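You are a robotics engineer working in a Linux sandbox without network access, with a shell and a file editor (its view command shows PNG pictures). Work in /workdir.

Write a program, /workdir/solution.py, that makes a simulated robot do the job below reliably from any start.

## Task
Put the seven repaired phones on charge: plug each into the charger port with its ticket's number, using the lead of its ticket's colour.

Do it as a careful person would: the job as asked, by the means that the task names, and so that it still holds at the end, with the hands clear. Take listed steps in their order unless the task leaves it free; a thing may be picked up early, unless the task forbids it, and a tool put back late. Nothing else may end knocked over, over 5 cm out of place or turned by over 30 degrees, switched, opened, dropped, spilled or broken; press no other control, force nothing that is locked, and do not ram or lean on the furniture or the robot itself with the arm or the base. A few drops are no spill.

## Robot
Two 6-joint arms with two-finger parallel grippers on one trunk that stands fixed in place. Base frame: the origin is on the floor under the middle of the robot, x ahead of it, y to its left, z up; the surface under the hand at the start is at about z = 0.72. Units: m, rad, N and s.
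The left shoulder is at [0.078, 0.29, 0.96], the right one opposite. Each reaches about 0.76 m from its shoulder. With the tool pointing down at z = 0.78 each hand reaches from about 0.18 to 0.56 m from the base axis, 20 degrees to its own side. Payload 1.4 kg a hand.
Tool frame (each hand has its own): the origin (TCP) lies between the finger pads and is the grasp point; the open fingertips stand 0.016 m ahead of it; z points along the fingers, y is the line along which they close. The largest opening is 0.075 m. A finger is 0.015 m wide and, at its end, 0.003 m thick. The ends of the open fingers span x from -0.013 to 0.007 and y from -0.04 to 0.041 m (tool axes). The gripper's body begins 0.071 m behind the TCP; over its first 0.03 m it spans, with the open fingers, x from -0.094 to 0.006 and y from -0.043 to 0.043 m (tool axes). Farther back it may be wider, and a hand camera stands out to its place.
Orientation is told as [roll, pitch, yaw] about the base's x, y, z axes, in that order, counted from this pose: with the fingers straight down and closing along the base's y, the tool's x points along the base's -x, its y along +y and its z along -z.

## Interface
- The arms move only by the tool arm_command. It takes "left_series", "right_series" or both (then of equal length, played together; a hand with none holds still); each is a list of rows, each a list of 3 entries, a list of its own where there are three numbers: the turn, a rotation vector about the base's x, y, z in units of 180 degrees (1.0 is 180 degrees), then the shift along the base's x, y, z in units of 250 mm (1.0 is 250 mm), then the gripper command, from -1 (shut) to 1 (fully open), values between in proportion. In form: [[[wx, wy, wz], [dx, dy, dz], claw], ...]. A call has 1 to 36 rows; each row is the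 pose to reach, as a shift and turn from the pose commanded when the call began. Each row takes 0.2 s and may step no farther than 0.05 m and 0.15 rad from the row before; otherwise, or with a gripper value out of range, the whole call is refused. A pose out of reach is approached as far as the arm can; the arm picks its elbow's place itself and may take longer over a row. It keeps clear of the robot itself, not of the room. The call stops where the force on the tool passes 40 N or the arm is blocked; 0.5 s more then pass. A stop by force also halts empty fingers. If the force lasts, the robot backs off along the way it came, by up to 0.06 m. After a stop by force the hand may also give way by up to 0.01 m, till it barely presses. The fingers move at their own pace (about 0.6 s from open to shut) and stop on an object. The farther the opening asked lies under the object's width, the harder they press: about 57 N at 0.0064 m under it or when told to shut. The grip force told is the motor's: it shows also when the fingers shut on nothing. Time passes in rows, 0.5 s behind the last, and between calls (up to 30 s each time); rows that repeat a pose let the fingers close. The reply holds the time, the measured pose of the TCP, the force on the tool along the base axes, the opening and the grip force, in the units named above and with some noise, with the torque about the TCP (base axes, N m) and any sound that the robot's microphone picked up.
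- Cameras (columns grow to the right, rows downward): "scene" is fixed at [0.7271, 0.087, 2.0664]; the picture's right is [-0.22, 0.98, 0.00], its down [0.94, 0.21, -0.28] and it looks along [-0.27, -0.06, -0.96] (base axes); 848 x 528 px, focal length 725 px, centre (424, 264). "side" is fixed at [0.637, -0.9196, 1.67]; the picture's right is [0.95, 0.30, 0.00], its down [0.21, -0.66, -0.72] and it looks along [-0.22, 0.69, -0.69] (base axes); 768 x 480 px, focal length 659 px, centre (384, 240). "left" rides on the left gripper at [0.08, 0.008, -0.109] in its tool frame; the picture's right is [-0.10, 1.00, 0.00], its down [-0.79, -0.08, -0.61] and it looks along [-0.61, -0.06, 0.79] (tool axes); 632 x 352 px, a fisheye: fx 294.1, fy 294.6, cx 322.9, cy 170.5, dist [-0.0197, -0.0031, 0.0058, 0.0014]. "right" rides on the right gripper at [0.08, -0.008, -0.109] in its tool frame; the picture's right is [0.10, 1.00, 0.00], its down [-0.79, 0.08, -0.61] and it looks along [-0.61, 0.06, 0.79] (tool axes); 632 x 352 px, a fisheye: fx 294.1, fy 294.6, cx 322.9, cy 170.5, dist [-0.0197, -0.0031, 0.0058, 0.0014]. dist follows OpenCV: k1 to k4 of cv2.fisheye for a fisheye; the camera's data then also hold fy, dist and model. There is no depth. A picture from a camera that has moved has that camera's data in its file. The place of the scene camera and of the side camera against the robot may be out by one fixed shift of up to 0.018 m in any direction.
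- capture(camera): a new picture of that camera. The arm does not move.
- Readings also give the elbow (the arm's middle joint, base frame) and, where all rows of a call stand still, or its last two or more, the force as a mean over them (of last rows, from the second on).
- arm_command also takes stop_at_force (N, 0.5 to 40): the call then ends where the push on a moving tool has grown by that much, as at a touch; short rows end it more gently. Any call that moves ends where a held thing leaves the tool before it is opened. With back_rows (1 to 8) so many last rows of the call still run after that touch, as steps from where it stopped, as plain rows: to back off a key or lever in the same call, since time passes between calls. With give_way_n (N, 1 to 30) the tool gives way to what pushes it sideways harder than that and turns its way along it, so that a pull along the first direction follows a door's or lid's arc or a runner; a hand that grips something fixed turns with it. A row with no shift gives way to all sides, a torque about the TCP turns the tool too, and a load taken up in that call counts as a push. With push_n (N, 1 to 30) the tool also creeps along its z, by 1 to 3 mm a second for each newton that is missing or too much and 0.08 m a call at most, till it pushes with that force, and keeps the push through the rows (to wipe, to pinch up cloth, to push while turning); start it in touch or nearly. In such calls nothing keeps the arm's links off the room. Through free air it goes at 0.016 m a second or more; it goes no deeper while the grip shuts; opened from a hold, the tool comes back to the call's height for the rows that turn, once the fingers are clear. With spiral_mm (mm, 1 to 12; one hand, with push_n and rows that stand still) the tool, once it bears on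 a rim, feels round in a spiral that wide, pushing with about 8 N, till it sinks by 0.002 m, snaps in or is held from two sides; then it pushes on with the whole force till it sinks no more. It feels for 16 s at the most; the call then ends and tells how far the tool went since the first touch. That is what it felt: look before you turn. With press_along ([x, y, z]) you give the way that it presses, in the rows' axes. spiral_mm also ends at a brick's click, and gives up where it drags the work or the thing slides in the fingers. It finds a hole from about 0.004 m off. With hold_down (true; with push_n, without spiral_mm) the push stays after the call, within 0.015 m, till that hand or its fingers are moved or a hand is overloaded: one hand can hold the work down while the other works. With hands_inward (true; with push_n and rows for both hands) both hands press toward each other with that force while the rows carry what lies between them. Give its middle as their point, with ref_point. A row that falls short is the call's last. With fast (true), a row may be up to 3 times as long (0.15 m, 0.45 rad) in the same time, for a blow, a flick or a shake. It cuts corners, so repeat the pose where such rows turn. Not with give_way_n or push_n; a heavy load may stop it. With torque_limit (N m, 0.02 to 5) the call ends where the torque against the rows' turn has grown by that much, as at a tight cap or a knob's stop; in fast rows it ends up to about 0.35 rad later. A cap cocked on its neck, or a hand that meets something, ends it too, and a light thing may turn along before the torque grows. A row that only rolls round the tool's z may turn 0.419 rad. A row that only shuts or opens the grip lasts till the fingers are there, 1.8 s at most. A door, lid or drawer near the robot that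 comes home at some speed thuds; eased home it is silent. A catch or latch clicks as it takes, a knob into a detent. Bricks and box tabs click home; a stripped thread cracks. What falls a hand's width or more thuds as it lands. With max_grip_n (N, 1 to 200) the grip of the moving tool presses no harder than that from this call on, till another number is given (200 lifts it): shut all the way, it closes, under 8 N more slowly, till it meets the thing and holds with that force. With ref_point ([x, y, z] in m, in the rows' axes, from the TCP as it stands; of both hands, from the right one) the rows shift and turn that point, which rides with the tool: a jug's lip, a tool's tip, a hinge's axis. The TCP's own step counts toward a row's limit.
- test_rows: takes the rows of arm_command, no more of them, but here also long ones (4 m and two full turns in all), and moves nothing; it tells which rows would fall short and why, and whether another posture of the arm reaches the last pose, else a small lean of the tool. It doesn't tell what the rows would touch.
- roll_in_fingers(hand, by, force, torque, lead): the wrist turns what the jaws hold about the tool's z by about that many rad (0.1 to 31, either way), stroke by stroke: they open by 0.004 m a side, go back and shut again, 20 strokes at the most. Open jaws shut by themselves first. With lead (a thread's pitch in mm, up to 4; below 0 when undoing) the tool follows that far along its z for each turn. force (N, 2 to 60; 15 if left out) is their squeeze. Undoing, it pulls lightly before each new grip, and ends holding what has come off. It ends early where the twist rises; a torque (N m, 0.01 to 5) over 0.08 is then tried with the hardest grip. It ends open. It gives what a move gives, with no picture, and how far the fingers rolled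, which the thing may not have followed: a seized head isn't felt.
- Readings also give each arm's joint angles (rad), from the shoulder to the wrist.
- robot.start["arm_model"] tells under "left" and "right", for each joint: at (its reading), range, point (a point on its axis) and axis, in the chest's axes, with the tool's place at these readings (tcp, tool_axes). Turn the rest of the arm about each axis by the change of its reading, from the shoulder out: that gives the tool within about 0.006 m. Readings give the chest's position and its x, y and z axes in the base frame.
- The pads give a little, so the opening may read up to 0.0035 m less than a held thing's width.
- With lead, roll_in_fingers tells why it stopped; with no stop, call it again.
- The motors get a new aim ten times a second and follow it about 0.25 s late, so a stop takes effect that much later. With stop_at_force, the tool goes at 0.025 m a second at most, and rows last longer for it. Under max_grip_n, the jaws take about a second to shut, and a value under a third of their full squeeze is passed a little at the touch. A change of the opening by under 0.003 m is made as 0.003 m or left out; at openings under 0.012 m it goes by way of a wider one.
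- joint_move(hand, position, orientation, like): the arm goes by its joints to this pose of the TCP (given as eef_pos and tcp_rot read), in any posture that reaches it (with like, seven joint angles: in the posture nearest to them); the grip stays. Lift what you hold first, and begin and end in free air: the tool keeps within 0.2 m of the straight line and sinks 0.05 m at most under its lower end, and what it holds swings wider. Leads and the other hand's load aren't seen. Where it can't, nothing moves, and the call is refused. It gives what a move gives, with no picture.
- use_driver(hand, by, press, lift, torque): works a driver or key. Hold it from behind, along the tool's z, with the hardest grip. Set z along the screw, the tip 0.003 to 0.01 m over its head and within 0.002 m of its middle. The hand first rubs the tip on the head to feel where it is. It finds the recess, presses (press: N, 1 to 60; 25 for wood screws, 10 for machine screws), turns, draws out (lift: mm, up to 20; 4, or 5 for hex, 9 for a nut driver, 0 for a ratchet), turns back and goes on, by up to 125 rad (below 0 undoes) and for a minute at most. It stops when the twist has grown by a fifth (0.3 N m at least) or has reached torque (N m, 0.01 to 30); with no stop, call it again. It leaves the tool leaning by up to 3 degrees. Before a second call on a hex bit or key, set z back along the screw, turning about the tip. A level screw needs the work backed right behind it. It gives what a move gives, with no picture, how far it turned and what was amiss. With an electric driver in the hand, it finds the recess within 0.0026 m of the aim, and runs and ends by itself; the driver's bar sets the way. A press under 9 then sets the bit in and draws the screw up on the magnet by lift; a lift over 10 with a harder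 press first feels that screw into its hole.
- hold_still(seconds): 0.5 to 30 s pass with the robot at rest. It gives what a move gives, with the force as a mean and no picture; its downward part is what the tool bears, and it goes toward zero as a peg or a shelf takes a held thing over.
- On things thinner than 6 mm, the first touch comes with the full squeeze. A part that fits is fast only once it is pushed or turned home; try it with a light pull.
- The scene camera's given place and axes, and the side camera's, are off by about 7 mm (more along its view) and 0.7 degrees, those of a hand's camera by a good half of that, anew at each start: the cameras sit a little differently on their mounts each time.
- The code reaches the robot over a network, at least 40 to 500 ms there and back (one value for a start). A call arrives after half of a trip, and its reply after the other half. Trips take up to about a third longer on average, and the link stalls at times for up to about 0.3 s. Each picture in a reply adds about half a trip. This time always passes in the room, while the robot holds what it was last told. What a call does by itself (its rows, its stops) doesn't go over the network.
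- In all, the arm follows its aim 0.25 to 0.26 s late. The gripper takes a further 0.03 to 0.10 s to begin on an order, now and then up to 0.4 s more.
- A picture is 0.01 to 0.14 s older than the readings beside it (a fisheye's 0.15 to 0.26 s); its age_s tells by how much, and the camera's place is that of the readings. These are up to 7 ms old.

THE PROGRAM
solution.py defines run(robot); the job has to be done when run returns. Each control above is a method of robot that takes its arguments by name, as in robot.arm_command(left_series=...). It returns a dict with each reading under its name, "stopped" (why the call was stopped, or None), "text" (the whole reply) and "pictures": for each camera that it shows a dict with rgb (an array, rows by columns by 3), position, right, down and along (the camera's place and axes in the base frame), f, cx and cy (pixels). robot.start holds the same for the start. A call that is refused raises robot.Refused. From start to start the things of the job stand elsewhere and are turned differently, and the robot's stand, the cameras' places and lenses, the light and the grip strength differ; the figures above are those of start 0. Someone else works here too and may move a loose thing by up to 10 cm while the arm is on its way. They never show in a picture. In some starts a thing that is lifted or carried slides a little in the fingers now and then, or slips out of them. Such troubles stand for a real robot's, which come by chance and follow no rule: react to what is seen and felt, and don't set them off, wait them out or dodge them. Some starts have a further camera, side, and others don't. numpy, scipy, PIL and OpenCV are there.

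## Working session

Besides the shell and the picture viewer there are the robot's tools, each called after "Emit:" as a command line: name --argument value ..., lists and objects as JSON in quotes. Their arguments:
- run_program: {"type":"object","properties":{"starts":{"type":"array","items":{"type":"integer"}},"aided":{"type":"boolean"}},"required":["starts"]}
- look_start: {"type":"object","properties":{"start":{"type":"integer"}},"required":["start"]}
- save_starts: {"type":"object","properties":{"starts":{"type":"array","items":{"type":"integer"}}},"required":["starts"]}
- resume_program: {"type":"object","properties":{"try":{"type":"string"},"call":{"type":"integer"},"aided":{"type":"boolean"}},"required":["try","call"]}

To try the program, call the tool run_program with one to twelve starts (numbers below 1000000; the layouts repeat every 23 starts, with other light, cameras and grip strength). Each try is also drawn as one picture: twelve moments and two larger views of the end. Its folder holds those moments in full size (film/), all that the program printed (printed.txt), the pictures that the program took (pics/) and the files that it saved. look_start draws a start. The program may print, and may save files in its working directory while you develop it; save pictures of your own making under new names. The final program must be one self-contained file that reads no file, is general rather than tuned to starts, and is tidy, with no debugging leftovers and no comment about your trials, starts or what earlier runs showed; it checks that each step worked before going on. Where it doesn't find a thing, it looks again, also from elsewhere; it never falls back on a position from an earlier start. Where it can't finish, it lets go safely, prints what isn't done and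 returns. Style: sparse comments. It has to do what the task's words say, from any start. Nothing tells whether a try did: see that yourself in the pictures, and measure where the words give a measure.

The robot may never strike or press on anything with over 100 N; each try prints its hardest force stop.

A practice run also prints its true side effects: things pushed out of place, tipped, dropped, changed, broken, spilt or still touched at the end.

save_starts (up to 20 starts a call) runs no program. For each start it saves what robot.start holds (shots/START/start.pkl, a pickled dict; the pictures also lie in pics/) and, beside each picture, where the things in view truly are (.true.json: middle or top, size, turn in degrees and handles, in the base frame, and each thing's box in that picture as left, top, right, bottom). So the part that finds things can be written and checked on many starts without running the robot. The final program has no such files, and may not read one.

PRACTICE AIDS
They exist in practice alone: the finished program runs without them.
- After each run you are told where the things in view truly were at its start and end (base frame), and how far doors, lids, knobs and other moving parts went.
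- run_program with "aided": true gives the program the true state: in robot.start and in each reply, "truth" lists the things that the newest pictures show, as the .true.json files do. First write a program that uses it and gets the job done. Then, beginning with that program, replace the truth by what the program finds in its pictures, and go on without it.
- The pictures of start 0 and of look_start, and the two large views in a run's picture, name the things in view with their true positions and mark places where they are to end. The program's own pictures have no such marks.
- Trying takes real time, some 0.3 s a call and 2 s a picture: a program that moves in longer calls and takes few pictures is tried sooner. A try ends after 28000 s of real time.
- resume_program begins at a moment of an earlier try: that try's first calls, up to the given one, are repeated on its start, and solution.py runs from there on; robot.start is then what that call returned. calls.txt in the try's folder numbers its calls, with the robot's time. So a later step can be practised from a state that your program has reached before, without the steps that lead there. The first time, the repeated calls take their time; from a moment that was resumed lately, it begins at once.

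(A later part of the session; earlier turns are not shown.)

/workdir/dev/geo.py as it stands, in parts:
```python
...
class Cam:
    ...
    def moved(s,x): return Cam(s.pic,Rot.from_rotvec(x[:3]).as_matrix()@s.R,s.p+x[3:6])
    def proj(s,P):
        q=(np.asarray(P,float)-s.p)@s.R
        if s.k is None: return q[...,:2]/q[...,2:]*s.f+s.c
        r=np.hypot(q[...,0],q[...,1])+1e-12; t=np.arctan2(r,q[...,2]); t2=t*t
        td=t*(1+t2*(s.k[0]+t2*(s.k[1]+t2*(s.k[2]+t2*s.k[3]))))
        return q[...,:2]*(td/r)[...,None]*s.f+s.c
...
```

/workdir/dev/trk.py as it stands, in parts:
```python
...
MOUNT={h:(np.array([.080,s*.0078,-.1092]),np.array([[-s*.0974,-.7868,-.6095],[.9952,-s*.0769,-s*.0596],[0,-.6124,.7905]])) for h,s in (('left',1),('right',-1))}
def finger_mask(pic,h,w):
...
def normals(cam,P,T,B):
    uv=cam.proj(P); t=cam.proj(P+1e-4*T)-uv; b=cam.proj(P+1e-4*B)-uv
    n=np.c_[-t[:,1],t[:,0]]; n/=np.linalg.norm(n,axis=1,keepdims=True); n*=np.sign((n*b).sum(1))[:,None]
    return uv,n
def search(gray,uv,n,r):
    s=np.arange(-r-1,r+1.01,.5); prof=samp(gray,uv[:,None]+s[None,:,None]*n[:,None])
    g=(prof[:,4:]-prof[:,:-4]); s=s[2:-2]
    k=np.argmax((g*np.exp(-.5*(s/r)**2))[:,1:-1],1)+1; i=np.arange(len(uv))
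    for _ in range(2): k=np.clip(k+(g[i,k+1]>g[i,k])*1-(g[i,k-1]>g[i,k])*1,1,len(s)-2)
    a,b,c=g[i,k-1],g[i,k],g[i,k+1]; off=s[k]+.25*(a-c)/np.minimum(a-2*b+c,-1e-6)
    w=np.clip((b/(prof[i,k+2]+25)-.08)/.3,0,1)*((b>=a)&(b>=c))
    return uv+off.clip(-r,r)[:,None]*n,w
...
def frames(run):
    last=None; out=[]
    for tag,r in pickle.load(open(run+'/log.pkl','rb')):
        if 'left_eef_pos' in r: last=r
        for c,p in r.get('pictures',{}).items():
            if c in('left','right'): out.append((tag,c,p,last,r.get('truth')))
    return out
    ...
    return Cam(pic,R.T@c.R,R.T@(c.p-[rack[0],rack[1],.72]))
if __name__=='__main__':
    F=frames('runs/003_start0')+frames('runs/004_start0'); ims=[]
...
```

View /workdir/v/a.png

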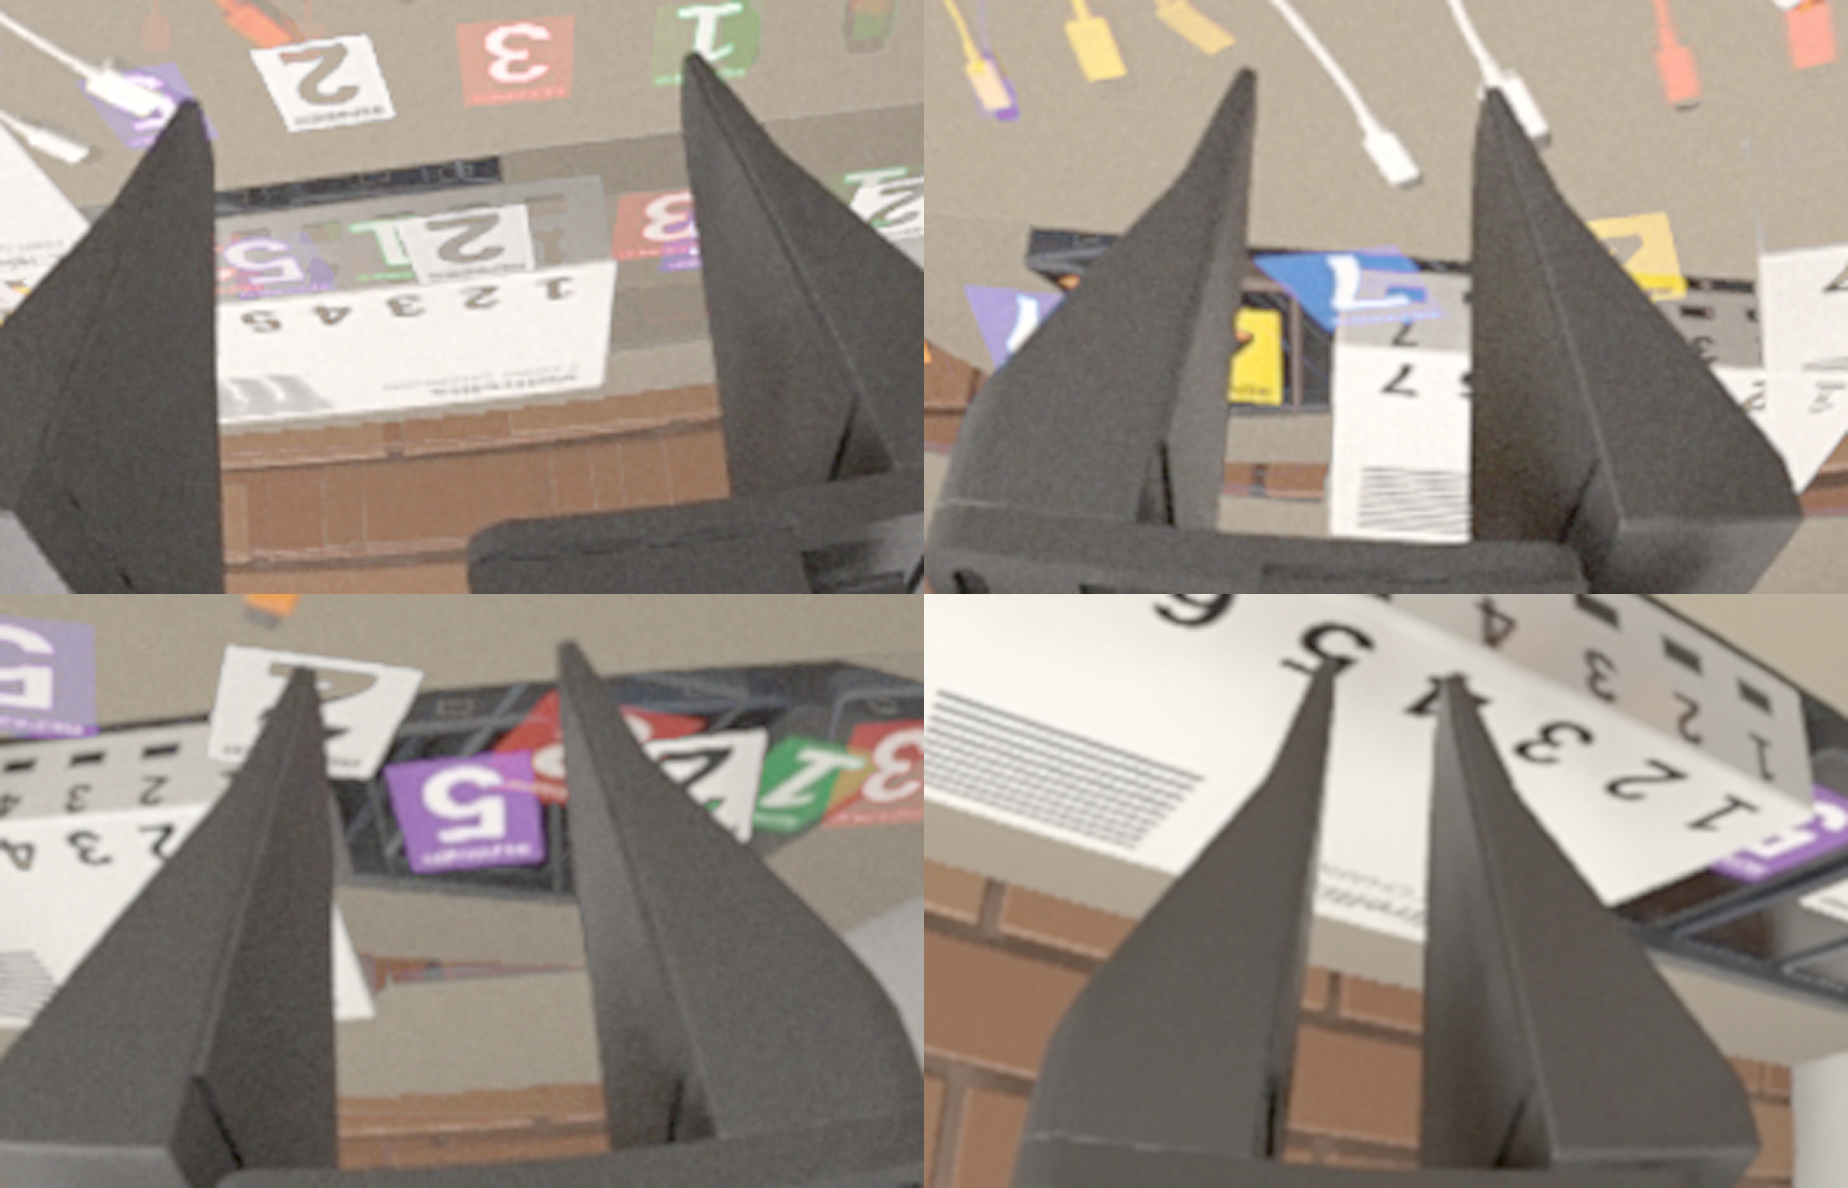

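```bash
cd /workdir; cat > dev/f2.py <<'E'
from trk import *
# params mm: rear x, outer y at 3 knots, z knots 2, inner x at 3 knots
f0=dict(xr=5.,zt=16.,y0=3.,y1=8.,z1=-9.,y2=22.,x0=-6.,x1=-15.,x2=-40.,yi=0.)
def fpts(f,w):
    O=np.array([[f['xr'],f['y0'],f['zt']],[f['xr'],f['y1'],f['z1']],[f['xr'],f['y2'],-45]])/1000
    I=np.array([[f['x0'],f['yi'],f['zt']],[f['x1'],f['yi'],-5],[f['x2'],f['yi'],-38]])/1000
    E=np.array([[f['xr'],f['yi'],f['zt']],[f['xr'],f['y0'],f['zt']]])/1000
    P,T,B=[],[],[]
    for s in (1,-1):
        S=np.array([1,s,1]); o=np.array([0,w/2,0])
        for L,b,ts in ((O,[0,1,0],np.linspace(.15,.85,7)),(I,[0,-1,0],np.linspace(.15,.85,7)),(E,[0,0,1],[.4,.5,.6])):
            for a,c in zip(L[:-1],L[1:]):
                for t in ts: P.append((a+t*(c-a)+o)*S); T.append((c-a)*S/np.linalg.norm(c-a)); B.append(b*S)
    return np.array(P),np.array(T),np.array(B,float)
D={}
for st in range(12):
    FR=frames('runs/011_start%d'%st)
    for h in MOUNT:
        D[st,h]=[]
        for lo,hi in ((.07,.08),(.03,.04),(.01,.02)):
            F=[f for f in FR if f[1]==h and lo<f[3][h+'_gripper_width']<hi]
            D[st,h].append((F[0][2],cv2.GaussianBlur(np.max([f[2]['rgb'].max(2) for f in F],0).astype(np.float32),(0,0),.6),F[0][3][h+'_gripper_width']))
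f=dict(f0); names=list(f); X={k:np.zeros(6) for k in D}; sig=np.array([.005]*3+[.003]*3)
for it,r in enumerate((16,14,10,7,5,4,3,2,2,2,2)):
    HH=np.eye(len(names))/10**2; bb=np.zeros(len(names)); RR=[]
    for key,L in D.items():
        h=key[1]; x=X[key]; JC,JM,RE,W=[],[],[],[]
        for pic,gray,w in L:
            c0=Cam(pic,MOUNT[h][1],MOUNT[h][0]); c=c0.moved(x); P,T,B=fpts(f,w); uv,n=normals(c,P,T,B); e,wt=search(gray,uv,n,r)
            JC.append(np.array([((c0.moved(x+1e-5*d).proj(P)-uv)*n).sum(1)/1e-5 for d in np.eye(6)]).T)
            JM.append(np.array([((c.proj(fpts({**f,k:f[k]+.01},w)[0])-uv)*n).sum(1)/.01 for k in names]).T); RE.append(((e-uv)*n).sum(1)); W.append(wt)
        Jc,Jm,re,w0=map(np.concatenate,(JC,JM,RE,W)); dx=np.zeros(6)
        for _ in range(5):
            w=w0/(1+((re-Jc@dx)/(r/3))**2)**2; A=Jc.T@(Jc*w[:,None])+np.diag(sig**-2); g=Jc.T@(w*re)-x/sig**2; dx=np.linalg.solve(A,g)
        X[key]=x+dx; Bm=Jc.T@(Jm*w[:,None]); S=np.linalg.solve(A,np.c_[Bm,g])
        HH+=Jm.T@(Jm*w[:,None])-Bm.T@S[:,:-1]; bb+=Jm.T@(w*re)-Bm.T@S[:,-1]; RR.append((re-Jc@dx,w))
    for k,v in zip(names,np.linalg.solve(HH,bb)): f[k]+=v
print({k:round(float(v),2) for k,v in f.items()})
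re,w=np.array(RR).transpose(1,0,2); print('rms',np.sqrt(np.average(re**2,weights=w)),w.mean())
print((np.sum(re*w,0)/w.sum(0)).reshape(6,-1).round(1))
XX=np.array(list(X.values()))*([57.3]*3+[1e3]*3); print(XX.round(1)[:10],XX.mean(0),XX.std(0)); print(np.sqrt(np.diag(np.linalg.inv(A)))*([57.3]*3+[1e3]*3))
pickle.dump((f,X),open('dev/f2.pkl','wb'))
E
time python3 dev/f2.py
```

```text
{'xr': 5.74, 'zt': 13.95, 'y0': 2.78, 'y1': 7.61, 'z1': -13.34, 'y2': 20.9, 'x0': -9.37, 'x1': -23.57, 'x2': -41.82, 'yi': 0.56}
rms 0.2477479018124774 0.6264426742769268
[[-0.  -0.1 -0.  -0.  -0.1 -0.1 -0.   0.   0.   0.1  0.1  0.1  0.1  0.1 -0.2 -0.1 -0.1  0.   0.   0.1 -0.   0.   0.1  0.2  0.2  0.2  0.2  0.2 -0.1 -0.   0. ]
 [-0.  -0.  -0.  -0.  -0.  -0.1 -0.   0.   0.  -0.  -0.  -0.   0.   0.1 -0.2 -0.2 -0.1 -0.1 -0.  -0.  -0.1 -0.1 -0.   0.1  0.1  0.1  0.1  0.1 -0.1 -0.   0. ]
 [ 0.   0.   0.   0.   0.   0.   0.1  0.1  0.   0.1  0.1  0.   0.   0.   0.2  0.3  0.3  0.3  0.3  0.3  0.2 -0.1 -0.2 -0.3 -0.3 -0.3 -0.2 -0.2 -0.   0.   0. ]
 [ 0.   0.   0.  -0.  -0.   0.   0.  -0.  -0.   0.   0.   0.1  0.1  0.   0.2  0.1  0.1  0.2  0.3  0.2  0.1 -0.2 -0.2 -0.3 -0.3 -0.2 -0.3 -0.3 -0.   0.   0.1]
 [ 0.  -0.  -0.   0.  -0.   0.   0.  -0.1  0.1 -0.1 -0.1 -0.1 -0.1 -0.1  0.4  0.4  0.4  0.5  0.4  0.5  0.4 -0.1 -0.3 -0.4 -0.4 -0.6 -0.6 -0.8 -0.   0.1  0.1]
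 [ 0.   0.   0.  -0.   0.   0.   0.  -0.1 -0.1 -0.1 -0.1 -0.1 -0.1 -0.1  0.3  0.5  0.3  0.3  0.4  0.3  0.2 -0.2 -0.4 -0.5 -0.8 -0.7 -0.9 -0.9 -0.1 -0.  -0. ]]
[[-0.3  0.1  0.3  1.6 -1.1 -6.6]
 [-0.3 -0.1  0.2 -0.1 -1.1  0. ]
 [-0.   0.1 -0.3  4.8  6.6 -7. ]
 [-0.3  0.   0.3 -2.7 -1.  -1.2]
 [ 0.1  0.2  0.1  6.2 -4.3  2.3]
 [ 0.2 -0.3 -0.4  1.   1.9 -4.3]
 [-0.   0.1  0.1 -0.7 -4.4  2.9]
 [ 0.2 -0.1 -0.1 -5.2 -2.5  3.9]
 [-0.3  0.2 -0.   1.7  0.5 -1.2]
 [-0.  -0.  -0.1 -0.3  0.1 -1.8]] [-0.0929  0.0191  0.0069 -0.0028 -0.4204 -0.1416] [0.2076 0.1296 0.1981 3.6814 2.3818 4.0474]
[0.1414 0.1766 0.1567 0.3181 0.43   0.4608]
real	0m8.189s
user	0m7.862s
sys	0m0.190s
```

```bash
cd /workdir; python3 - <<'E'
s=open('dev/f2.py').read()
s=s.replace("x2=-40.,yi=0.)","x2=-40.,yi=0.,yi1=0.,yi2=0.,xr1=5.,xr2=5.)").replace("[f['x1'],f['yi'],-5],[f['x2'],f['yi'],-38]","[f['x1'],f['yi1'],-5],[f['x2'],f['yi2'],-38]").replace("[f['xr'],f['y1'],f['z1']],[f['xr'],f['y2'],-45]","[f['xr1'],f['y1'],f['z1']],[f['xr2'],f['y2'],-45]")
s=s.replace("f=dict(f0);","f0.update(xr=5.7,zt=14,y1=7.6,z1=-13.3,y2=20.9,x0=-9,x1=-20,x2=-42);f=dict(f0);")
open('dev/f2.py','w').write(s)
E
python3 dev/f2.py
```

```text
{'xr': 5.45, 'zt': 13.89, 'y0': 2.86, 'y1': 7.61, 'z1': -13.73, 'y2': 20.45, 'x0': -5.68, 'x1': -22.04, 'x2': -51.98, 'yi': 0.03, 'yi1': 0.3, 'yi2': 2.45, 'xr1': 5.7, 'xr2': 6.04}
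rms 0.19440317932482631 0.7314965842456393
[[ 0.1 -0.   0.   0.  -0.  -0.   0.   0.   0.   0.   0.   0.   0.1  0.  -0.  -0.   0.1  0.1  0.1  0.1  0.1 -0.  -0.   0.   0.1  0.   0.   0.  -0.1 -0.   0.1]
 [-0.   0.  -0.  -0.  -0.  -0.1 -0.1  0.  -0.  -0.  -0.1 -0.1 -0.1 -0.1 -0.1 -0.1 -0.1  0.1 -0.   0.1 -0.  -0.1 -0.1 -0.1 -0.   0.   0.   0.  -0.1 -0.   0.1]
 [ 0.   0.   0.1  0.   0.1  0.   0.1  0.1  0.1  0.1  0.1  0.1  0.   0.1 -0.1 -0.   0.1  0.1  0.1  0.1  0.1 -0.1 -0.1 -0.1 -0.1  0.   0.   0.1 -0.1  0.   0.1]
 [-0.  -0.  -0.  -0.  -0.  -0.   0.  -0.  -0.   0.   0.   0.   0.1 -0.  -0.1  0.  -0.  -0.1  0.1  0.2  0.  -0.1 -0.  -0.   0.   0.   0.  -0.  -0.1  0.   0.1]
 [-0.  -0.  -0.   0.  -0.   0.   0.  -0.   0.1 -0.  -0.  -0.  -0.   0.  -0.1 -0.   0.   0.   0.1  0.2  0.1 -0.1 -0.1  0.   0.   0.   0.1  0.2 -0.1  0.   0.1]
 [-0.  -0.  -0.  -0.1 -0.  -0.  -0.  -0.1 -0.1 -0.  -0.1 -0.1 -0.1 -0.  -0.1 -0.  -0.   0.  -0.   0.1 -0.  -0.2 -0.1 -0.1 -0.1 -0.1 -0.  -0.  -0.1  0.   0.1]]
[[-0.3  0.1  0.3  1.7 -1.  -7.1]
 [-0.3 -0.1  0.2 -0.1 -1.2 -0.5]
 [-0.1  0.1 -0.4  4.9  6.4 -7.6]
 [-0.3  0.   0.3 -2.8 -1.  -1.6]
 [ 0.1  0.2  0.   6.2 -4.4  2. ]
 [ 0.2 -0.4 -0.5  1.2  1.8 -4.7]
 [-0.1  0.1  0.1 -0.7 -4.5  2.6]
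 [ 0.2 -0.1 -0.2 -5.2 -2.5  3.5]
 [-0.3  0.2 -0.   1.6  0.6 -1.5]
 [-0.  -0.  -0.1 -0.2  0.1 -2.2]] [-0.1068 -0.0069 -0.0113 -0.0033 -0.4611 -0.4915] [0.2092 0.141  0.2212 3.6961 2.3702 4.1189]
[0.1385 0.1761 0.1472 0.3146 0.4178 0.4412]
```

```bash
cd /workdir; cat > dev/c1.py <<'E'
from em0 import *
m,cams,R=pickle.load(open('dev/ba1.pkl','rb')); FR={st:frames('runs/011_start%d'%st) for st in range(12)}
pts=[]; tabs=[]
for (st,k),(Rc,pc) in cams.items():
    tag,h,pic,rd,tru=FR[st][k]
    if k<2: continue
    c=Cam(pic,Rc,pc); mask=finger_mask(pic,h,rd[h+'_gripper_width']); yy,xx=np.mgrid[:352,:632]
    d=c.ray(np.stack([xx,yy],-1)); P=c.p-d*(c.p[2]/np.minimum(d[...,2],-1e-3))[...,None]
    ok=~mask&(P[...,0]<-.01)&(P[...,0]>-.27)&(P[...,1]>-.42)&(P[...,1]<.52)
    im=pic['rgb'].astype(np.float32); t=np.median(im[ok],0)
    if k in(2,8): tabs.append((st,h,t))
    l=np.log((im+6)/(t+6)); f=np.stack([l[...,0]-l[...,1],l[...,2]-l[...,1],l.max(2)],-1)
    fg=((np.hypot(f[...,0],f[...,1])>.13)|(f[...,2]>.25))&ok
    core=cv2.erode(fg.astype(np.uint8),np.ones((5,5),np.uint8))>0
    pts.append(np.c_[f[core],im[core]/t*[150,135,105]]); 
    if k==5: print(st,t,f[ok&~cv2.dilate(fg.astype(np.uint8),np.ones((5,5),np.uint8)).astype(bool)].std(0))
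pts=np.concatenate(pts); print(len(pts))
im=np.full((900,1800,3),90,np.uint8)
for p in pts[::2]:
    col=np.clip(p[5:2:-1],0,255).tolist()
    cv2.circle(im,(int(450+p[0]*200),int(450-p[1]*200)),1,col,-1); cv2.circle(im,(int(1350+np.arctan2(p[1],p[0])*140),int(300-p[2]*300)),1,col,-1)
for k in range(-2,3): cv2.line(im,(450+200*k,0),(450+200*k,900),(0,0,0)); cv2.line(im,(0,450+200*k),(900,450+200*k),(0,0,0)); cv2.line(im,(1350+140*k,0),(1350+140*k,900),(0,0,0)); cv2.line(im,(900,300+300*k),(1800,300+300*k),(0,0,0))
cv2.imwrite('v/a.png',cv2.resize(im,None,fx=.7,fy=.7,interpolation=cv2.INTER_AREA))
E
python3 dev/c1.py
```

```text
0 [109.  99.  80.] [0.0093 0.01   0.0571]
1 [128. 115.  89.] [0.006  0.0083 0.0446]
2 [137. 128. 116.] [0.0067 0.0074 0.0597]
3 [138. 121.  97.] [0.0085 0.0104 0.072 ]
4 [133. 119. 100.] [0.0058 0.0071 0.0509]
5 [111.  98.  80.] [0.0118 0.0147 0.0673]
6 [141. 125. 101.] [0.0086 0.0097 0.048 ]
7 [121. 106.  88.] [0.0125 0.015  0.0813]
8 [149. 133. 113.] [0.0093 0.0108 0.0616]
9 [143. 133. 119.] [0.0098 0.0113 0.0466]
10 [139. 123.  98.] [0.009  0.01   0.0607]
11 [132. 116.  90.] [0.0135 0.0173 0.0551]
353289
```

View /workdir/v/a.png

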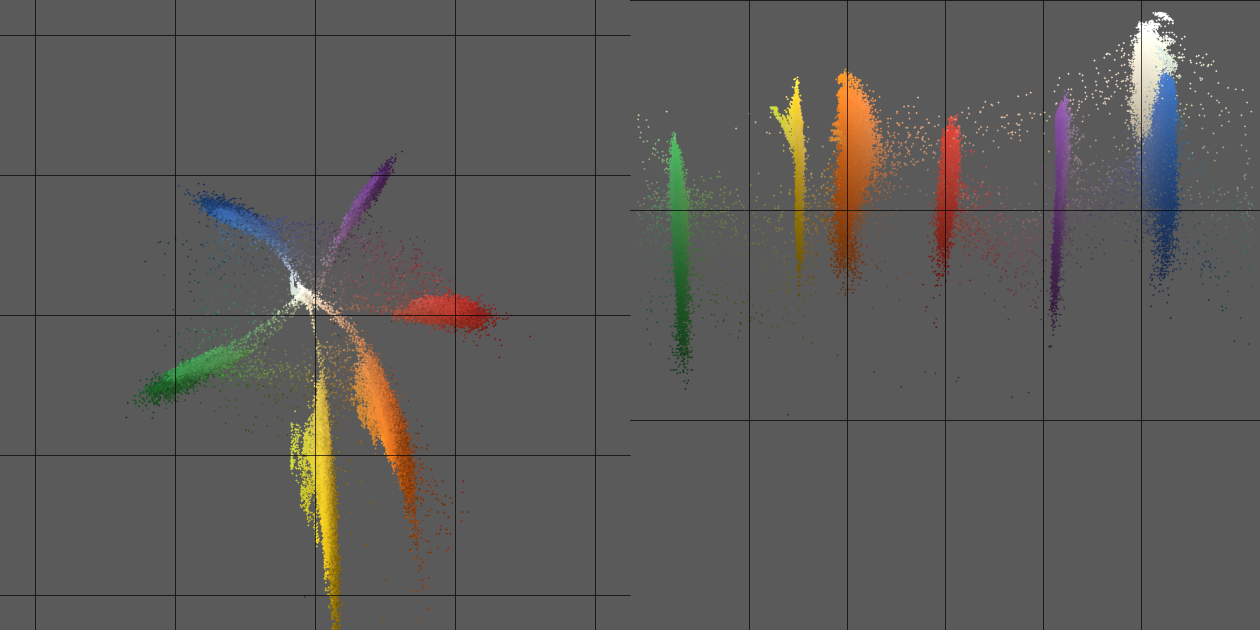

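```bash
mkdir -p /workdir/src; cd /workdir; cat > src/a_geometry.py <<'E'
"""Puts the seven repaired phones on charge.

All planning is done in the rack's frame: origin on the table under the middle of the
charger's face, x into the rack, y to the left, z up. The hand cameras find their own
pose in that frame from the rack's edges, so the arms' reading errors drop out.
"""
import itertools
from collections import namedtuple

import cv2
import numpy as np
from scipy.optimize import least_squares, linear_sum_assignment
from scipy.spatial.transform import Rotation

MM = 0.001
X, Y, Z = np.eye(3)
SIDES = {'left': 1, 'right': -1}
TABLE_HEIGHT = 0.72
inv = np.linalg.inv
norm = np.linalg.norm


# ---------------------------------------------------------------- geometry

def turn(vector):
    return Rotation.from_rotvec(vector).as_matrix()


def rotvec(matrix):
    return Rotation.from_matrix(matrix).as_rotvec()


def frame(position=(0, 0, 0), axes=np.eye(3)):
    pose = np.eye(4)
    pose[:3, :3], pose[:3, 3] = axes, position
    return pose


def flat(x, y, z, yaw=0.0):
    return frame((x, y, z), turn(Z * yaw))


def apply(pose, points):
    return np.asarray(points, float) @ pose[:3, :3].T + pose[:3, 3]


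def nudged(pose, step):
    """The pose turned about its own origin by step[:3] and shifted by step[3:]."""
    return frame(pose[:3, 3] + step[3:], turn(step[:3]) @ pose[:3, :3])


def shifted(pose, shift):
    return frame(pose[:3, 3] + shift, pose[:3, :3])


def gap(goal, pose):
    return np.r_[rotvec(goal[:3, :3] @ pose[:3, :3].T), goal[:3, 3] - pose[:3, 3]]


def heading(pose):
    return np.arctan2(pose[1, 0], pose[0, 0])


def squared(axes):
    u, _, v = np.linalg.svd(np.array(axes, float))
    return u @ v


def ramp(value, low, high):
    return np.clip((value - low) / (high - low), 0, 1)


def sample(image, uv):
    grid = uv.astype(np.float32).reshape(len(uv), -1, 2)
    values = cv2.remap(image, grid[..., 0], grid[..., 1], cv2.INTER_LINEAR)
    return values.reshape(uv.shape[:-1] + image.shape[2:])


def grown(mask, pixels):
    kernel = cv2.getStructuringElement(cv2.MORPH_ELLIPSE, (2 * pixels + 1,) * 2)
    return cv2.dilate(mask.astype(np.uint8), kernel) > 0


class Lens:
    def __init__(self, picture):
        self.focal = np.array([picture['f'], picture['fy']])
        self.centre = np.array([picture['cx'], picture['cy']])
        self.terms = np.r_[picture['dist'][::-1], 1.0]
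        rows, columns = np.indices(picture['rgb'].shape[:2])
        m = (np.dstack([columns, rows]) - self.centre) / self.focal
        radius = norm(m, axis=2) + 1e-9
        angle = radius
        for _ in range(6):
            angle = radius / np.polyval(self.terms, angle ** 2)
        self.rays = np.dstack([m * (np.sin(angle) / radius)[..., None], np.cos(angle)])
        self.rim = radius > 1.04
        self.rim[[0, 1, -2, -1]] = self.rim[:, [0, 1, -2, -1]] = True

    def project(self, pose, points):
        q = (points - pose[:3, 3]) @ pose[:3, :3]
        radius = np.hypot(q[..., 0], q[..., 1]) + 1e-12
        angle = np.arctan2(radius, q[..., 2])
        scale = angle * np.polyval(self.terms, angle ** 2) / radius
        return q[..., :2] * scale[..., None] * self.focal + self.centre


# ---------------------------------------------------------------- edge fitting

Edges = namedtuple('Edges', 'points along bright part')


def edges_of(lines):
    """Sample points on lines given as (from, to, bright side, count, part)."""
    rows = []
    for a, b, bright, count, part in lines:
        a, b = np.array(a, float), np.array(b, float)
        rows += [(a + (b - a) * (k + 1) / (count + 1), (b - a) / norm(b - a), bright, part)
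                 for k in range(count)]
    return Edges(*map(np.array, zip(*rows)))


def rectangle(middle, u, v, sign, counts, part):
    lines = []
    for s in (1, -1):
        lines.append((middle + s * v - u, middle + s * v + u, -s * sign * v / norm(v), counts[0], part))
        lines.append((middle + s * u - v, middle + s * u + v, -s * sign * u / norm(u), counts[1], part))
    return lines


def edge_normals(lens, pose, edges):
    uv = lens.project(pose, edges.points)
    along = lens.project(pose, edges.points + 1e-4 * edges.along) - uv
    bright = lens.project(pose, edges.points + 1e-4 * edges.bright) - uv
    normal = along[:, ::-1] * [-1, 1] / norm(along, axis=1, keepdims=True)
    return uv, normal * np.sign((normal * bright).sum(1))[:, None]


def edge_offsets(grey, uv, normal, reach):
    """How far along each normal the picture's edge lies, and how clear it is."""
    steps = np.arange(-reach - 1, reach + 1.01, 0.5)
    profile = sample(grey, uv[:, None] + steps[None, :, None] * normal[:, None])
    rise, steps, i = profile[:, 4:] - profile[:, :-4], steps[2:-2], np.arange(len(uv))
    k = np.argmax((rise * np.exp(-0.5 * (steps / reach) ** 2))[:, 1:-1], 1) + 1
    for _ in range(2):
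        k = np.clip(k + (rise[i, k + 1] > rise[i, k]) - (rise[i, k - 1] > rise[i, k]), 1, len(steps) - 2)
    a, b, c = rise[i, k - 1], rise[i, k], rise[i, k + 1]
    offset = steps[k] + 0.25 * (a - c) / np.minimum(a - 2 * b + c, -1e-6)
    return offset.clip(-reach, reach), ramp(b / (profile[i, k + 2] + 25), 0.08, 0.38) * (b >= a) * (b >= c)


EdgeFit = namedtuple('EdgeFit', 'pose information matched share')


def fit_edges(lens, grey, pose, edges, spread, reaches=(7, 5, 4, 3, 2, 2), guess=None):
    """The camera pose near `pose` at which the model's edges lie on the picture's."""
    step = np.zeros(6) if guess is None else gap(guess, pose)
    prior = np.diag(np.repeat(spread, 3) ** -2.0)
    if len(edges.points) < 10:
        return EdgeFit(pose, prior, 0, 0.0)
    for reach in reaches:
        uv, normal = edge_normals(lens, nudged(pose, step), edges)
        offset, clear = edge_offsets(grey, uv, normal, reach)
        slope = np.array([((lens.project(nudged(pose, step + d), edges.points) - uv) * normal).sum(1)
                          for d in 1e-5 * np.eye(6)]).T / 1e-5
        change = np.zeros(6)
        for _ in range(6):
            weight = clear / (1 + ((offset - slope @ change) * 4 / reach) ** 2) ** 2
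            information = slope.T @ (slope * weight[:, None]) + prior
            change = np.linalg.solve(information, slope.T @ (weight * offset) - prior @ step)
        step = step + change
    matched = (clear > 0.2) & (abs(offset - slope @ change) < 0.8)
    return EdgeFit(nudged(pose, step), information, matched.sum(), matched.mean())


def grey_of(rgb):
    return cv2.GaussianBlur(rgb.max(2).astype(np.float32), (0, 0), 0.6)


# ---------------------------------------------------------------- fingers

FINGER_BACK = MM * np.array([(5.45, 2.86, 13.9), (5.7, 7.6, -13.7), (6.0, 20.45, -45)])
FINGER_FRONT = MM * np.array([(-5.7, 0, 13.9), (-22, 0.3, -5), (-52, 2.45, -38)])
FINGER_TIP = MM * np.array([5.45, 0, 13.9])


def finger_edges(opening):
    lines = []
    for s in (1, -1):
        back, front, tip = [(p + Y * opening / 2) * [1, s, 1] for p in (FINGER_BACK, FINGER_FRONT, FINGER_TIP)]
        lines += [(back[k], back[k + 1], s * Y, 7, 'back') for k in (0, 1)]
        lines += [(front[k], front[k + 1], -s * Y, 7, 'front') for k in (0, 1)]
        lines.append((tip + s * Y * MM, back[0] - s * Y * MM, Z, 3, 'tip'))
    return edges_of(lines)


def finger_mask(lens, mount, opening):
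    mask = np.zeros(lens.rim.shape, np.uint8)
    root = MM * np.array([(6, 25, -55), (6, 26, -70), (6, 0, -70), (-60, 2, -60), (-30, 25, -60)])
    ends = (np.vstack([FINGER_TIP, FINGER_BACK[:2], FINGER_FRONT[:2]]),
            np.vstack([FINGER_BACK[1:], FINGER_FRONT[1:], root]))
    for s, corners in itertools.product((1, -1), ends):
        uv = lens.project(mount, (corners + Y * opening / 2) * [1, s, 1])
        cv2.fillConvexPoly(mask, cv2.convexHull((uv * 16).astype(np.int32)), 1, shift=4)
    top = lens.project(mount, MM * np.array([0, 0, -62.0]))
    mask[int(top[1]):, 110:530] = 1
    return (mask > 0) | lens.rim

E
cat > src/b_rack.py <<'E'

# ---------------------------------------------------------------- rack

CHARGER = MM * np.array([(0, -107.3, 20.1), (148.6, 107.3, 58.3)])
BASE_FRONT, BASE_ENDS = 14.1 * MM, (-0.3655, 0.4475)
PHONE_Y = [0.157 + 0.08165 * k for k in (3, 2, 1, 0)] + [-0.157 - 0.08165 * k for k in (0, 1, 2)]
TICKET_X, TICKET_Z, TICKET_HALF = 48.1 * MM, 31.45 * MM, (31.5 * MM, 25.4 * MM)


def charger_port(number):
    return MM * np.array([0, (4 - number) * 28.0, 31.3])


def phone_port(slot):
    return np.array([-0.8 * MM, PHONE_Y[slot], 25.1 * MM])


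def ticket_pose(slot, skew):
    return flat(TICKET_X, PHONE_Y[slot], TICKET_Z, skew)


def rack_edges(skews):
    (x0, _, z0), (x1, y, z1) = CHARGER
    lines = [((x0, -y, z0), (x0, y, z0), Z, 24, 'charger'), ((x1, -y, z1), (x1, y, z1), -X, 12, 'charger'),
             ((BASE_FRONT, BASE_ENDS[0], 0), (BASE_FRONT, BASE_ENDS[1], 0), -X, 60, 'base')]
    for s in (1, -1):
        lines += [((x0, s * y, z0), (x0, s * y, z1), -s * Y, 5, 'flank'),
                  ((x0, s * y, z1), (x1, s * y, z1), -s * Y, 8, 'flank')]
    for k, skew in enumerate(skews):
        u, v, _, middle = ticket_pose(k, skew)[:3].T
        lines += rectangle(middle, u * TICKET_HALF[0], v * TICKET_HALF[1], 1, (6, 6), 'ticket %d' % k)
        lines += rectangle(charger_port(k + 1), Y * 6.75 * MM, Z * 2.87 * MM, -1, (3, 1), 'port')
        lines += rectangle(phone_port(k), Y * 4.3 * MM, Z * 1.2 * MM, -1, (3, 1), 'socket')
    return edges_of(lines)


def behind_charger(eye, points):
    ray = eye - points
    a, b = (CHARGER[0] + 0.5 * MM - points) / ray, (CHARGER[1] - 0.5 * MM - points) / ray
    enter, leave = np.minimum(a, b).max(-1), np.maximum(a, b).min(-1)
    return (enter < leave) & (leave > 0)


def in_sight(edges, lens, pose, hidden):
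    eye, points, part = pose[:3, 3], edges.points, edges.part
    ray = eye - points
    face_size = -ray[:, 0] / (ray ** 2).sum(1)
    seen = sample((~hidden).astype(np.float32), lens.project(pose, points)) > 0.99
    seen &= ~behind_charger(eye, points)
    seen &= (part != 'flank') | (ray[:, 1] * points[:, 1] < 0)
    seen &= (part != 'base') | (ray[:, 2] * BASE_FRONT < -ray[:, 0] * 0.017)
    seen &= ((part != 'socket') | (face_size > 3.3)) & ((part != 'port') | (face_size > 1.7))
    return Edges(*(column[seen] for column in edges))


def best_aim(lens, grey, pose, edges, hidden, reach):
    """The turn of the camera, up to `reach` pixels, that best lays the edges on the picture."""
    if len(edges.points) < 10:
        return pose
    uv, normal = edge_normals(lens, pose, edges)
    soft = cv2.GaussianBlur(np.log(grey + 25), (0, 0), 2)
    slope = np.dstack([cv2.Sobel(soft, -1, 1, 0), cv2.Sobel(soft, -1, 0, 1)]) / 8
    slope *= (~hidden / (norm(slope, axis=2) + 0.05))[..., None]
    angles = np.arange(-reach, reach + 1, 2) / lens.focal[0]
    turns = np.array(list(itertools.product(angles, angles, angles[::2])))
    flow = np.array([lens.project(pose @ frame(axes=turn(d)), edges.points) - uv for d in 1e-4 * np.eye(3)]) / 1e-4
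    score = (sample(slope, uv + np.einsum('tk,knd->tnd', turns, flow)) * normal).sum((1, 2))
    return pose @ frame(axes=turn(turns[score.argmax()]))


def track_rack(lens, grey, pose, edges, hidden, spread, reach):
    guess = best_aim(lens, grey, pose, in_sight(edges, lens, pose, hidden), hidden, reach) if reach else pose
    return fit_edges(lens, grey, pose, in_sight(edges, lens, guess, hidden), spread, guess=guess)


def find_rack(lens, grey, pose, edges, hidden):
    """Searches the whole table for the rack's pattern of light and dark; `pose` is in the base frame."""
    cell, corner = 0.008, np.array([-0.06, -0.42, 0])
    x, y = np.meshgrid(np.arange(corner[0], 0.17, cell), np.arange(corner[1], 0.5, cell), indexing='ij')
    pattern = np.zeros(x.shape, np.float32)
    pattern[(x < -0.02) | (y < BASE_ENDS[0] - 0.015) | (y > BASE_ENDS[1] + 0.015)] = 0.5
    pattern[(x > 0) & (x < 0.14) & (y > BASE_ENDS[0]) & (y < BASE_ENDS[1]) & (abs(y) > 0.14)] = -1
    pattern[(x > 0.01) & (x < 0.15) & (abs(y) < 0.09)] = 1
    for middle in PHONE_Y:
        pattern[(abs(x - TICKET_X) < TICKET_HALF[0]) & (abs(y - middle) < TICKET_HALF[1])] = 1
    light = np.log(grey + 8)
    level = np.percentile(light[:150][~hidden[:150]], [8, 60]).mean()
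    light = cv2.GaussianBlur((np.tanh(4 * (light - level)) * ~hidden).astype(np.float32), (0, 0), 1.5)
    x, y = np.meshgrid(np.arange(0.2, 0.95, cell), np.arange(-0.85, 0.85, cell), indexing='ij')
    grid, tilts, found = np.dstack([x, y, np.full(x.shape, TICKET_Z)]), np.radians([-6, -3, 0, 3, 6]), []
    for yaw, roll, pitch in itertools.product(np.radians(np.arange(-20, 21, 4)), tilts, tilts):
        camera = inv(flat(0, 0, TABLE_HEIGHT, yaw)) @ nudged(pose, np.r_[roll, pitch, 0, 0, 0, 0])
        match = cv2.matchTemplate(sample(light, lens.project(camera, grid)), pattern, cv2.TM_CCORR)
        at = np.unravel_index(match.argmax(), match.shape)
        found.append((match[at], shifted(camera, corner - grid[at] * [1, 1, 0])))
    fits = []
    for _, camera in sorted(found, key=lambda item: -item[0])[:4]:
        for reach in (10, 0):
            fit = track_rack(lens, grey, camera, edges, hidden, (0.06, 0.03), reach)
            camera = fit.pose
        fits.append(fit)
    return max(fits, key=lambda fit: fit.matched)

E
cat > src/c_view.py <<'E'

# ---------------------------------------------------------------- leads in a picture

HUES = {'green': -2.6, 'yellow': -1.53, 'orange': -0.75, 'red': 0.0, 'purple': 1.18, 'blue': 2.03}
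COLOURS = list(HUES) + ['white']
TABLE_ZONE = ((-0.34, 0.008), (-0.48, 0.56))

Kind = namedtuple('Kind', 'name length width height shell')
WIDE = Kind('wide', 25 * MM, 16 * MM, 8 * MM, 12 * MM)
NARROW = Kind('narrow', 21 * MM, 12 * MM, 7 * MM, 8 * MM)
SLEEVE = (9 * MM, 3.0 * MM, 2.4 * MM)

Plug = namedtuple('Plug', 'colour kind pose misfit seen')


def hue_of(tone):
    """Nearest hue and saturation of colours that are given relative to the table's."""
    hue = np.arctan2(tone[..., 2] - tone[..., 1], tone[..., 0] - tone[..., 1])
    nearest = np.cos(hue[..., None] - np.array(list(HUES.values()), np.float32)).argmax(-1)
    return nearest, np.ptp(tone, axis=-1) / (tone.max(-1) + 0.05)


def plug_solids(kind):
    """Corners of the body and of the sleeve behind it; the origin is the body's middle."""
    body = np.array(list(itertools.product((1, -1), repeat=3))) * kind[1:4] / 2
    ring = np.array([(0, np.cos(a), np.sin(a)) for a in np.arange(8) * np.pi / 4])
    rear = -X * kind.length / 2
    return body, np.vstack([rear + ring * SLEEVE[1], rear - X * SLEEVE[0] + ring * SLEEVE[2]])


def outside(corners, pixels):
    """Signed distance of pixels from the convex outline of the corners."""
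    hull = corners[cv2.convexHull(corners.astype(np.float32), returnPoints=False)[:, 0]]
    side = np.roll(hull, -1, 0) - hull
    normal = side[:, ::-1] * [1, -1] / (norm(side, axis=1, keepdims=True) + 1e-9)
    return (pixels @ normal.T - (hull * normal).sum(1)).max(1)


class View:
    """A hand camera's picture, with the camera's pose in the rack's frame."""

    def __init__(self, lens, rgb, pose, fingers):
        self.lens, self.rgb, self.pose, self.fingers = lens, rgb, pose, fingers
        rays = lens.rays @ pose[:3, :3].T
        ground = pose[:3, 3] - rays * (pose[2, 3] / np.minimum(rays[..., 2:], -1e-3))
        self.table = ~grown(fingers, 1)
        for axis, (low, high) in enumerate(TABLE_ZONE):
            self.table &= (ground[..., axis] > low) & (ground[..., axis] < high)
        middle = self.table & (ground[..., 0] > -0.24) & (ground[..., 1] > -0.4) & (ground[..., 1] < 0.48)
        self.tone = self.relative_to_table(rgb, middle if middle.sum() > 500 else ~fingers)
        nearest, saturation = hue_of(self.tone)
        lit = ramp(self.tone.max(2), 0.2, 0.35)
        strong = grown((saturation * lit > 0.42) & ~fingers, 2)
        tint = ramp(saturation, 0.05, 0.55) * lit * strong
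        self.share = {colour: (tint * (nearest == k)).astype(np.float32) for k, colour in enumerate(HUES)}
        red, blue = self.tone[..., 0], self.tone[..., 2]
        self.share['white'] = (ramp(2.5 * (blue - red) + blue - 1, 0.15, 0.95) * ~strong).astype(np.float32)
        self.leads = sum(self.share.values())

    def relative_to_table(self, rgb, where):
        usual = np.median(rgb[where], 0)
        plain = self.table & (abs(np.log((rgb + 1.0) / usual)).max(2) < 0.35)
        small = np.where(plain[..., None], rgb, usual).astype(np.uint8)[::4, ::4]
        local = cv2.resize(cv2.medianBlur(np.ascontiguousarray(small), 19).astype(np.float32), rgb.shape[1::-1])
        return rgb / (cv2.GaussianBlur(local, (0, 0), 8) + 1)

    def project(self, points):
        return self.lens.project(self.pose, points)

    def at(self, image, points):
        return sample(image.astype(np.float32, copy=False), self.project(points))

    def fit_plug(self, colour, kind, x, y, yaw):
        """Lays a plug's outline on the picture; other leads and the fingers may hide part of it."""
        solids = plug_solids(kind)
        placed = lambda v: flat(x + v[0] * MM, y + v[1] * MM, kind.height / 2, yaw + v[2] / 20)
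        known = self.table * (1 - np.minimum(2 * (self.leads - self.share[colour]), 1))
        state = np.zeros(3)
        for margin in (4 * MM, 2.5 * MM):
            box = solids[0] + np.sign(solids[0]) * [margin, margin, margin / 3]
            region = np.zeros(self.table.shape, np.uint8)
            cv2.fillConvexPoly(region, cv2.convexHull(self.project(apply(placed(state), box)).round().astype(np.int32)), 1)
            rows, columns = np.nonzero(region)
            if len(rows) < 40:
                return Plug(colour, kind, placed(state), 9.0, 0.0)
            pixels, weight, share = np.c_[columns, rows], known[rows, columns], self.share[colour][rows, columns]

            def cover(v):
                distance = np.minimum(*(outside(self.project(apply(placed(v), s)), pixels) for s in solids))
                return 0.5 - 0.5 * np.tanh(distance)

            state = least_squares(lambda v: np.r_[weight * (cover(v) - share), 0.05 * v], state, jac='3-point',
                                  diff_step=None, max_nfev=12, xtol=0.01, ftol=1e-3).x
        model = cover(state)
        body = outside(self.project(apply(placed(state), solids[0])), pixels) < 0
        whole = cv2.contourArea(cv2.convexHull(self.project(apply(placed(state), solids[0])).astype(np.float32)))
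        misfit = (weight * (model - share) ** 2).sum() / ((weight * model).sum() + 1)
        return Plug(colour, kind, placed(state), misfit, min(1.0, weight[body].sum() / (whole + 1e-6)))

    def plugs(self, colour, near=None, radius=0.05):
        """Fits of both kinds at every spot where a plug of this colour may lie on the table."""
        cell = 1.5 * MM
        zone = TABLE_ZONE if near is None else [(c - radius - 0.04, c + radius + 0.04) for c in near[:2]]
        x, y = np.meshgrid(np.arange(*zone[0], cell), np.arange(*zone[1], cell), indexing='ij')
        own = self.share[colour] * self.table
        layers = [self.at(own, np.dstack([x, y, 0 * x + z * MM])) for z in (1.2, 3.5, 5.8)]
        solid, low = np.min(layers, 0), layers[1]
        blobs = cv2.GaussianBlur(solid, (0, 0), 3.5 * MM / cell)
        peaks = np.argwhere((blobs > 0.5) & (blobs == cv2.dilate(blobs, np.ones((11, 11)))))
        inner = np.array(list(itertools.product((-8, -4, 0, 4, 8), (-4, 0, 4))))
        outer = np.array([(a, b) for a in (-8, -3, 3, 8) for b in (-10.5, 10.5)] + [(16, -4), (16, 0), (16, 4)]
                         + [(-17, 7), (-17, -7)])
        tail = np.array([(-15, 0), (-18, 0), (-21, 0), (-24, 0)])
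        yaws = np.arange(36) * np.pi / 18
        spin = np.array([turn(Z * a)[:2, :2] for a in yaws]) * MM / cell
        shifts = np.array(list(itertools.product(range(-4, 5, 2), repeat=2)))
        found = []
        for peak in sorted(peaks, key=lambda p: -blobs[tuple(p)])[:10]:
            def mean(image, points):
                cells = peak + shifts[:, None, None] + np.einsum('yab,nb->yna', spin, points)
                return sample(image, cells[..., ::-1]).mean(-1)

            score = mean(solid, inner) - mean(solid, outer) + 0.5 * mean(low, tail)
            s, a = np.unravel_index(score.argmax(), score.shape)
            spot = np.array([zone[0][0], zone[1][0]]) + (peak + shifts[s]) * cell
            if score[s, a] > 0.6 and all(norm(spot - fits[0].pose[:2, 3]) > 0.012 for fits in found):
                found.append([self.fit_plug(colour, kind, *spot, yaws[a]) for kind in (WIDE, NARROW)])
        return found

E
cat > dev/load.py <<'E'
import pickle,glob,time,sys
for f in sorted(glob.glob('/workdir/src/[a-y]_*.py')): exec(compile(open(f).read(),f,'exec'))
np.set_printoptions(precision=3,suppress=True,linewidth=170)
def frames(run):
    last=None; out=[]
    for tag,r in pickle.load(open(run+'/log.pkl','rb')):
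        if 'left_eef_pos' in r: last=r
        for c,p in r.get('pictures',{}).items():
            if c in('left','right'): out.append((tag,c,p,last,r.get('truth')))
    return out
def draw_plug(im,view,p,sc=1,col=(0,255,0)):
    for s in plug_solids(p.kind):
        uv=(view.project(apply(p.pose,s))+.5)*sc-.5
        cv2.polylines(im,[cv2.convexHull((uv*16).astype(np.int32))],True,col,1,cv2.LINE_AA,4)
E
cat > dev/p1.py <<'E'
exec(open('dev/load.py').read())
import trk
m,cams,R=pickle.load(open('dev/ba1.pkl','rb')); f,XM=pickle.load(open('dev/f2.pkl','rb'))
def views(st):
    F=frames('runs/011_start%d'%st); lens=Lens(F[0][2])
    for k,(tag,h,pic,rd,tru) in enumerate(F):
        mount=nudged(frame(*trk.MOUNT[h]),XM[st,h]); yield k,View(lens,pic['rgb'],frame(cams[st,k][1],cams[st,k][0]),finger_mask(lens,mount,rd[h+'_gripper_width']))
if __name__=='__main__':
  ims=[]; OUT=[]
  for st in range(12):
    t=time.time()
    for k,v in views(st):
        if k<2: continue
        im=cv2.resize(v.rgb[:,:,::-1],None,fx=1.5,fy=1.5,interpolation=cv2.INTER_CUBIC)
        im[cv2.resize((grown(v.fingers,1)&~v.fingers).astype(np.uint8),im.shape[1::-1])>0]=(255,0,255)
        for c in COLOURS:
            for fits in v.plugs(c):
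                p=min(fits,key=lambda p:p.misfit); OUT.append((st,k,fits,norm(v.pose[:3,3]-p.pose[:3,3])))
                draw_plug(im,v,p,1.5,(0,0,0) if p.kind is WIDE else (255,255,0)); u=(v.project(p.pose[:3,3])*1.5).astype(int)
                cv2.putText(im,'%d'%(p.misfit*100),(u[0]+12,u[1]),0,.45,(255,255,255))
        if st in(7,10,0) and k in(4,6,9,13): ims.append(im[:300])
    print(st,time.time()-t)
  cv2.imwrite('v/a.png',np.vstack([np.hstack(ims[k:k+2]) for k in range(0,12,2)]))
  pickle.dump([(a,b,[(p.colour,p.kind.name,p.pose,p.misfit,p.seen) for p in c],d) for a,b,c,d in OUT],open('dev/p1.pkl','wb'))
E
python3 dev/p1.py
```

```text
0 10.514920234680176
1 8.431452989578247
2 11.677314043045044
3 7.379008054733276
4 8.638981342315674
5 8.961357831954956
6 10.333754062652588
7 11.045589447021484
8 10.847823858261108
9 8.757424354553223
10 10.38463544845581
11 9.849610328674316
```

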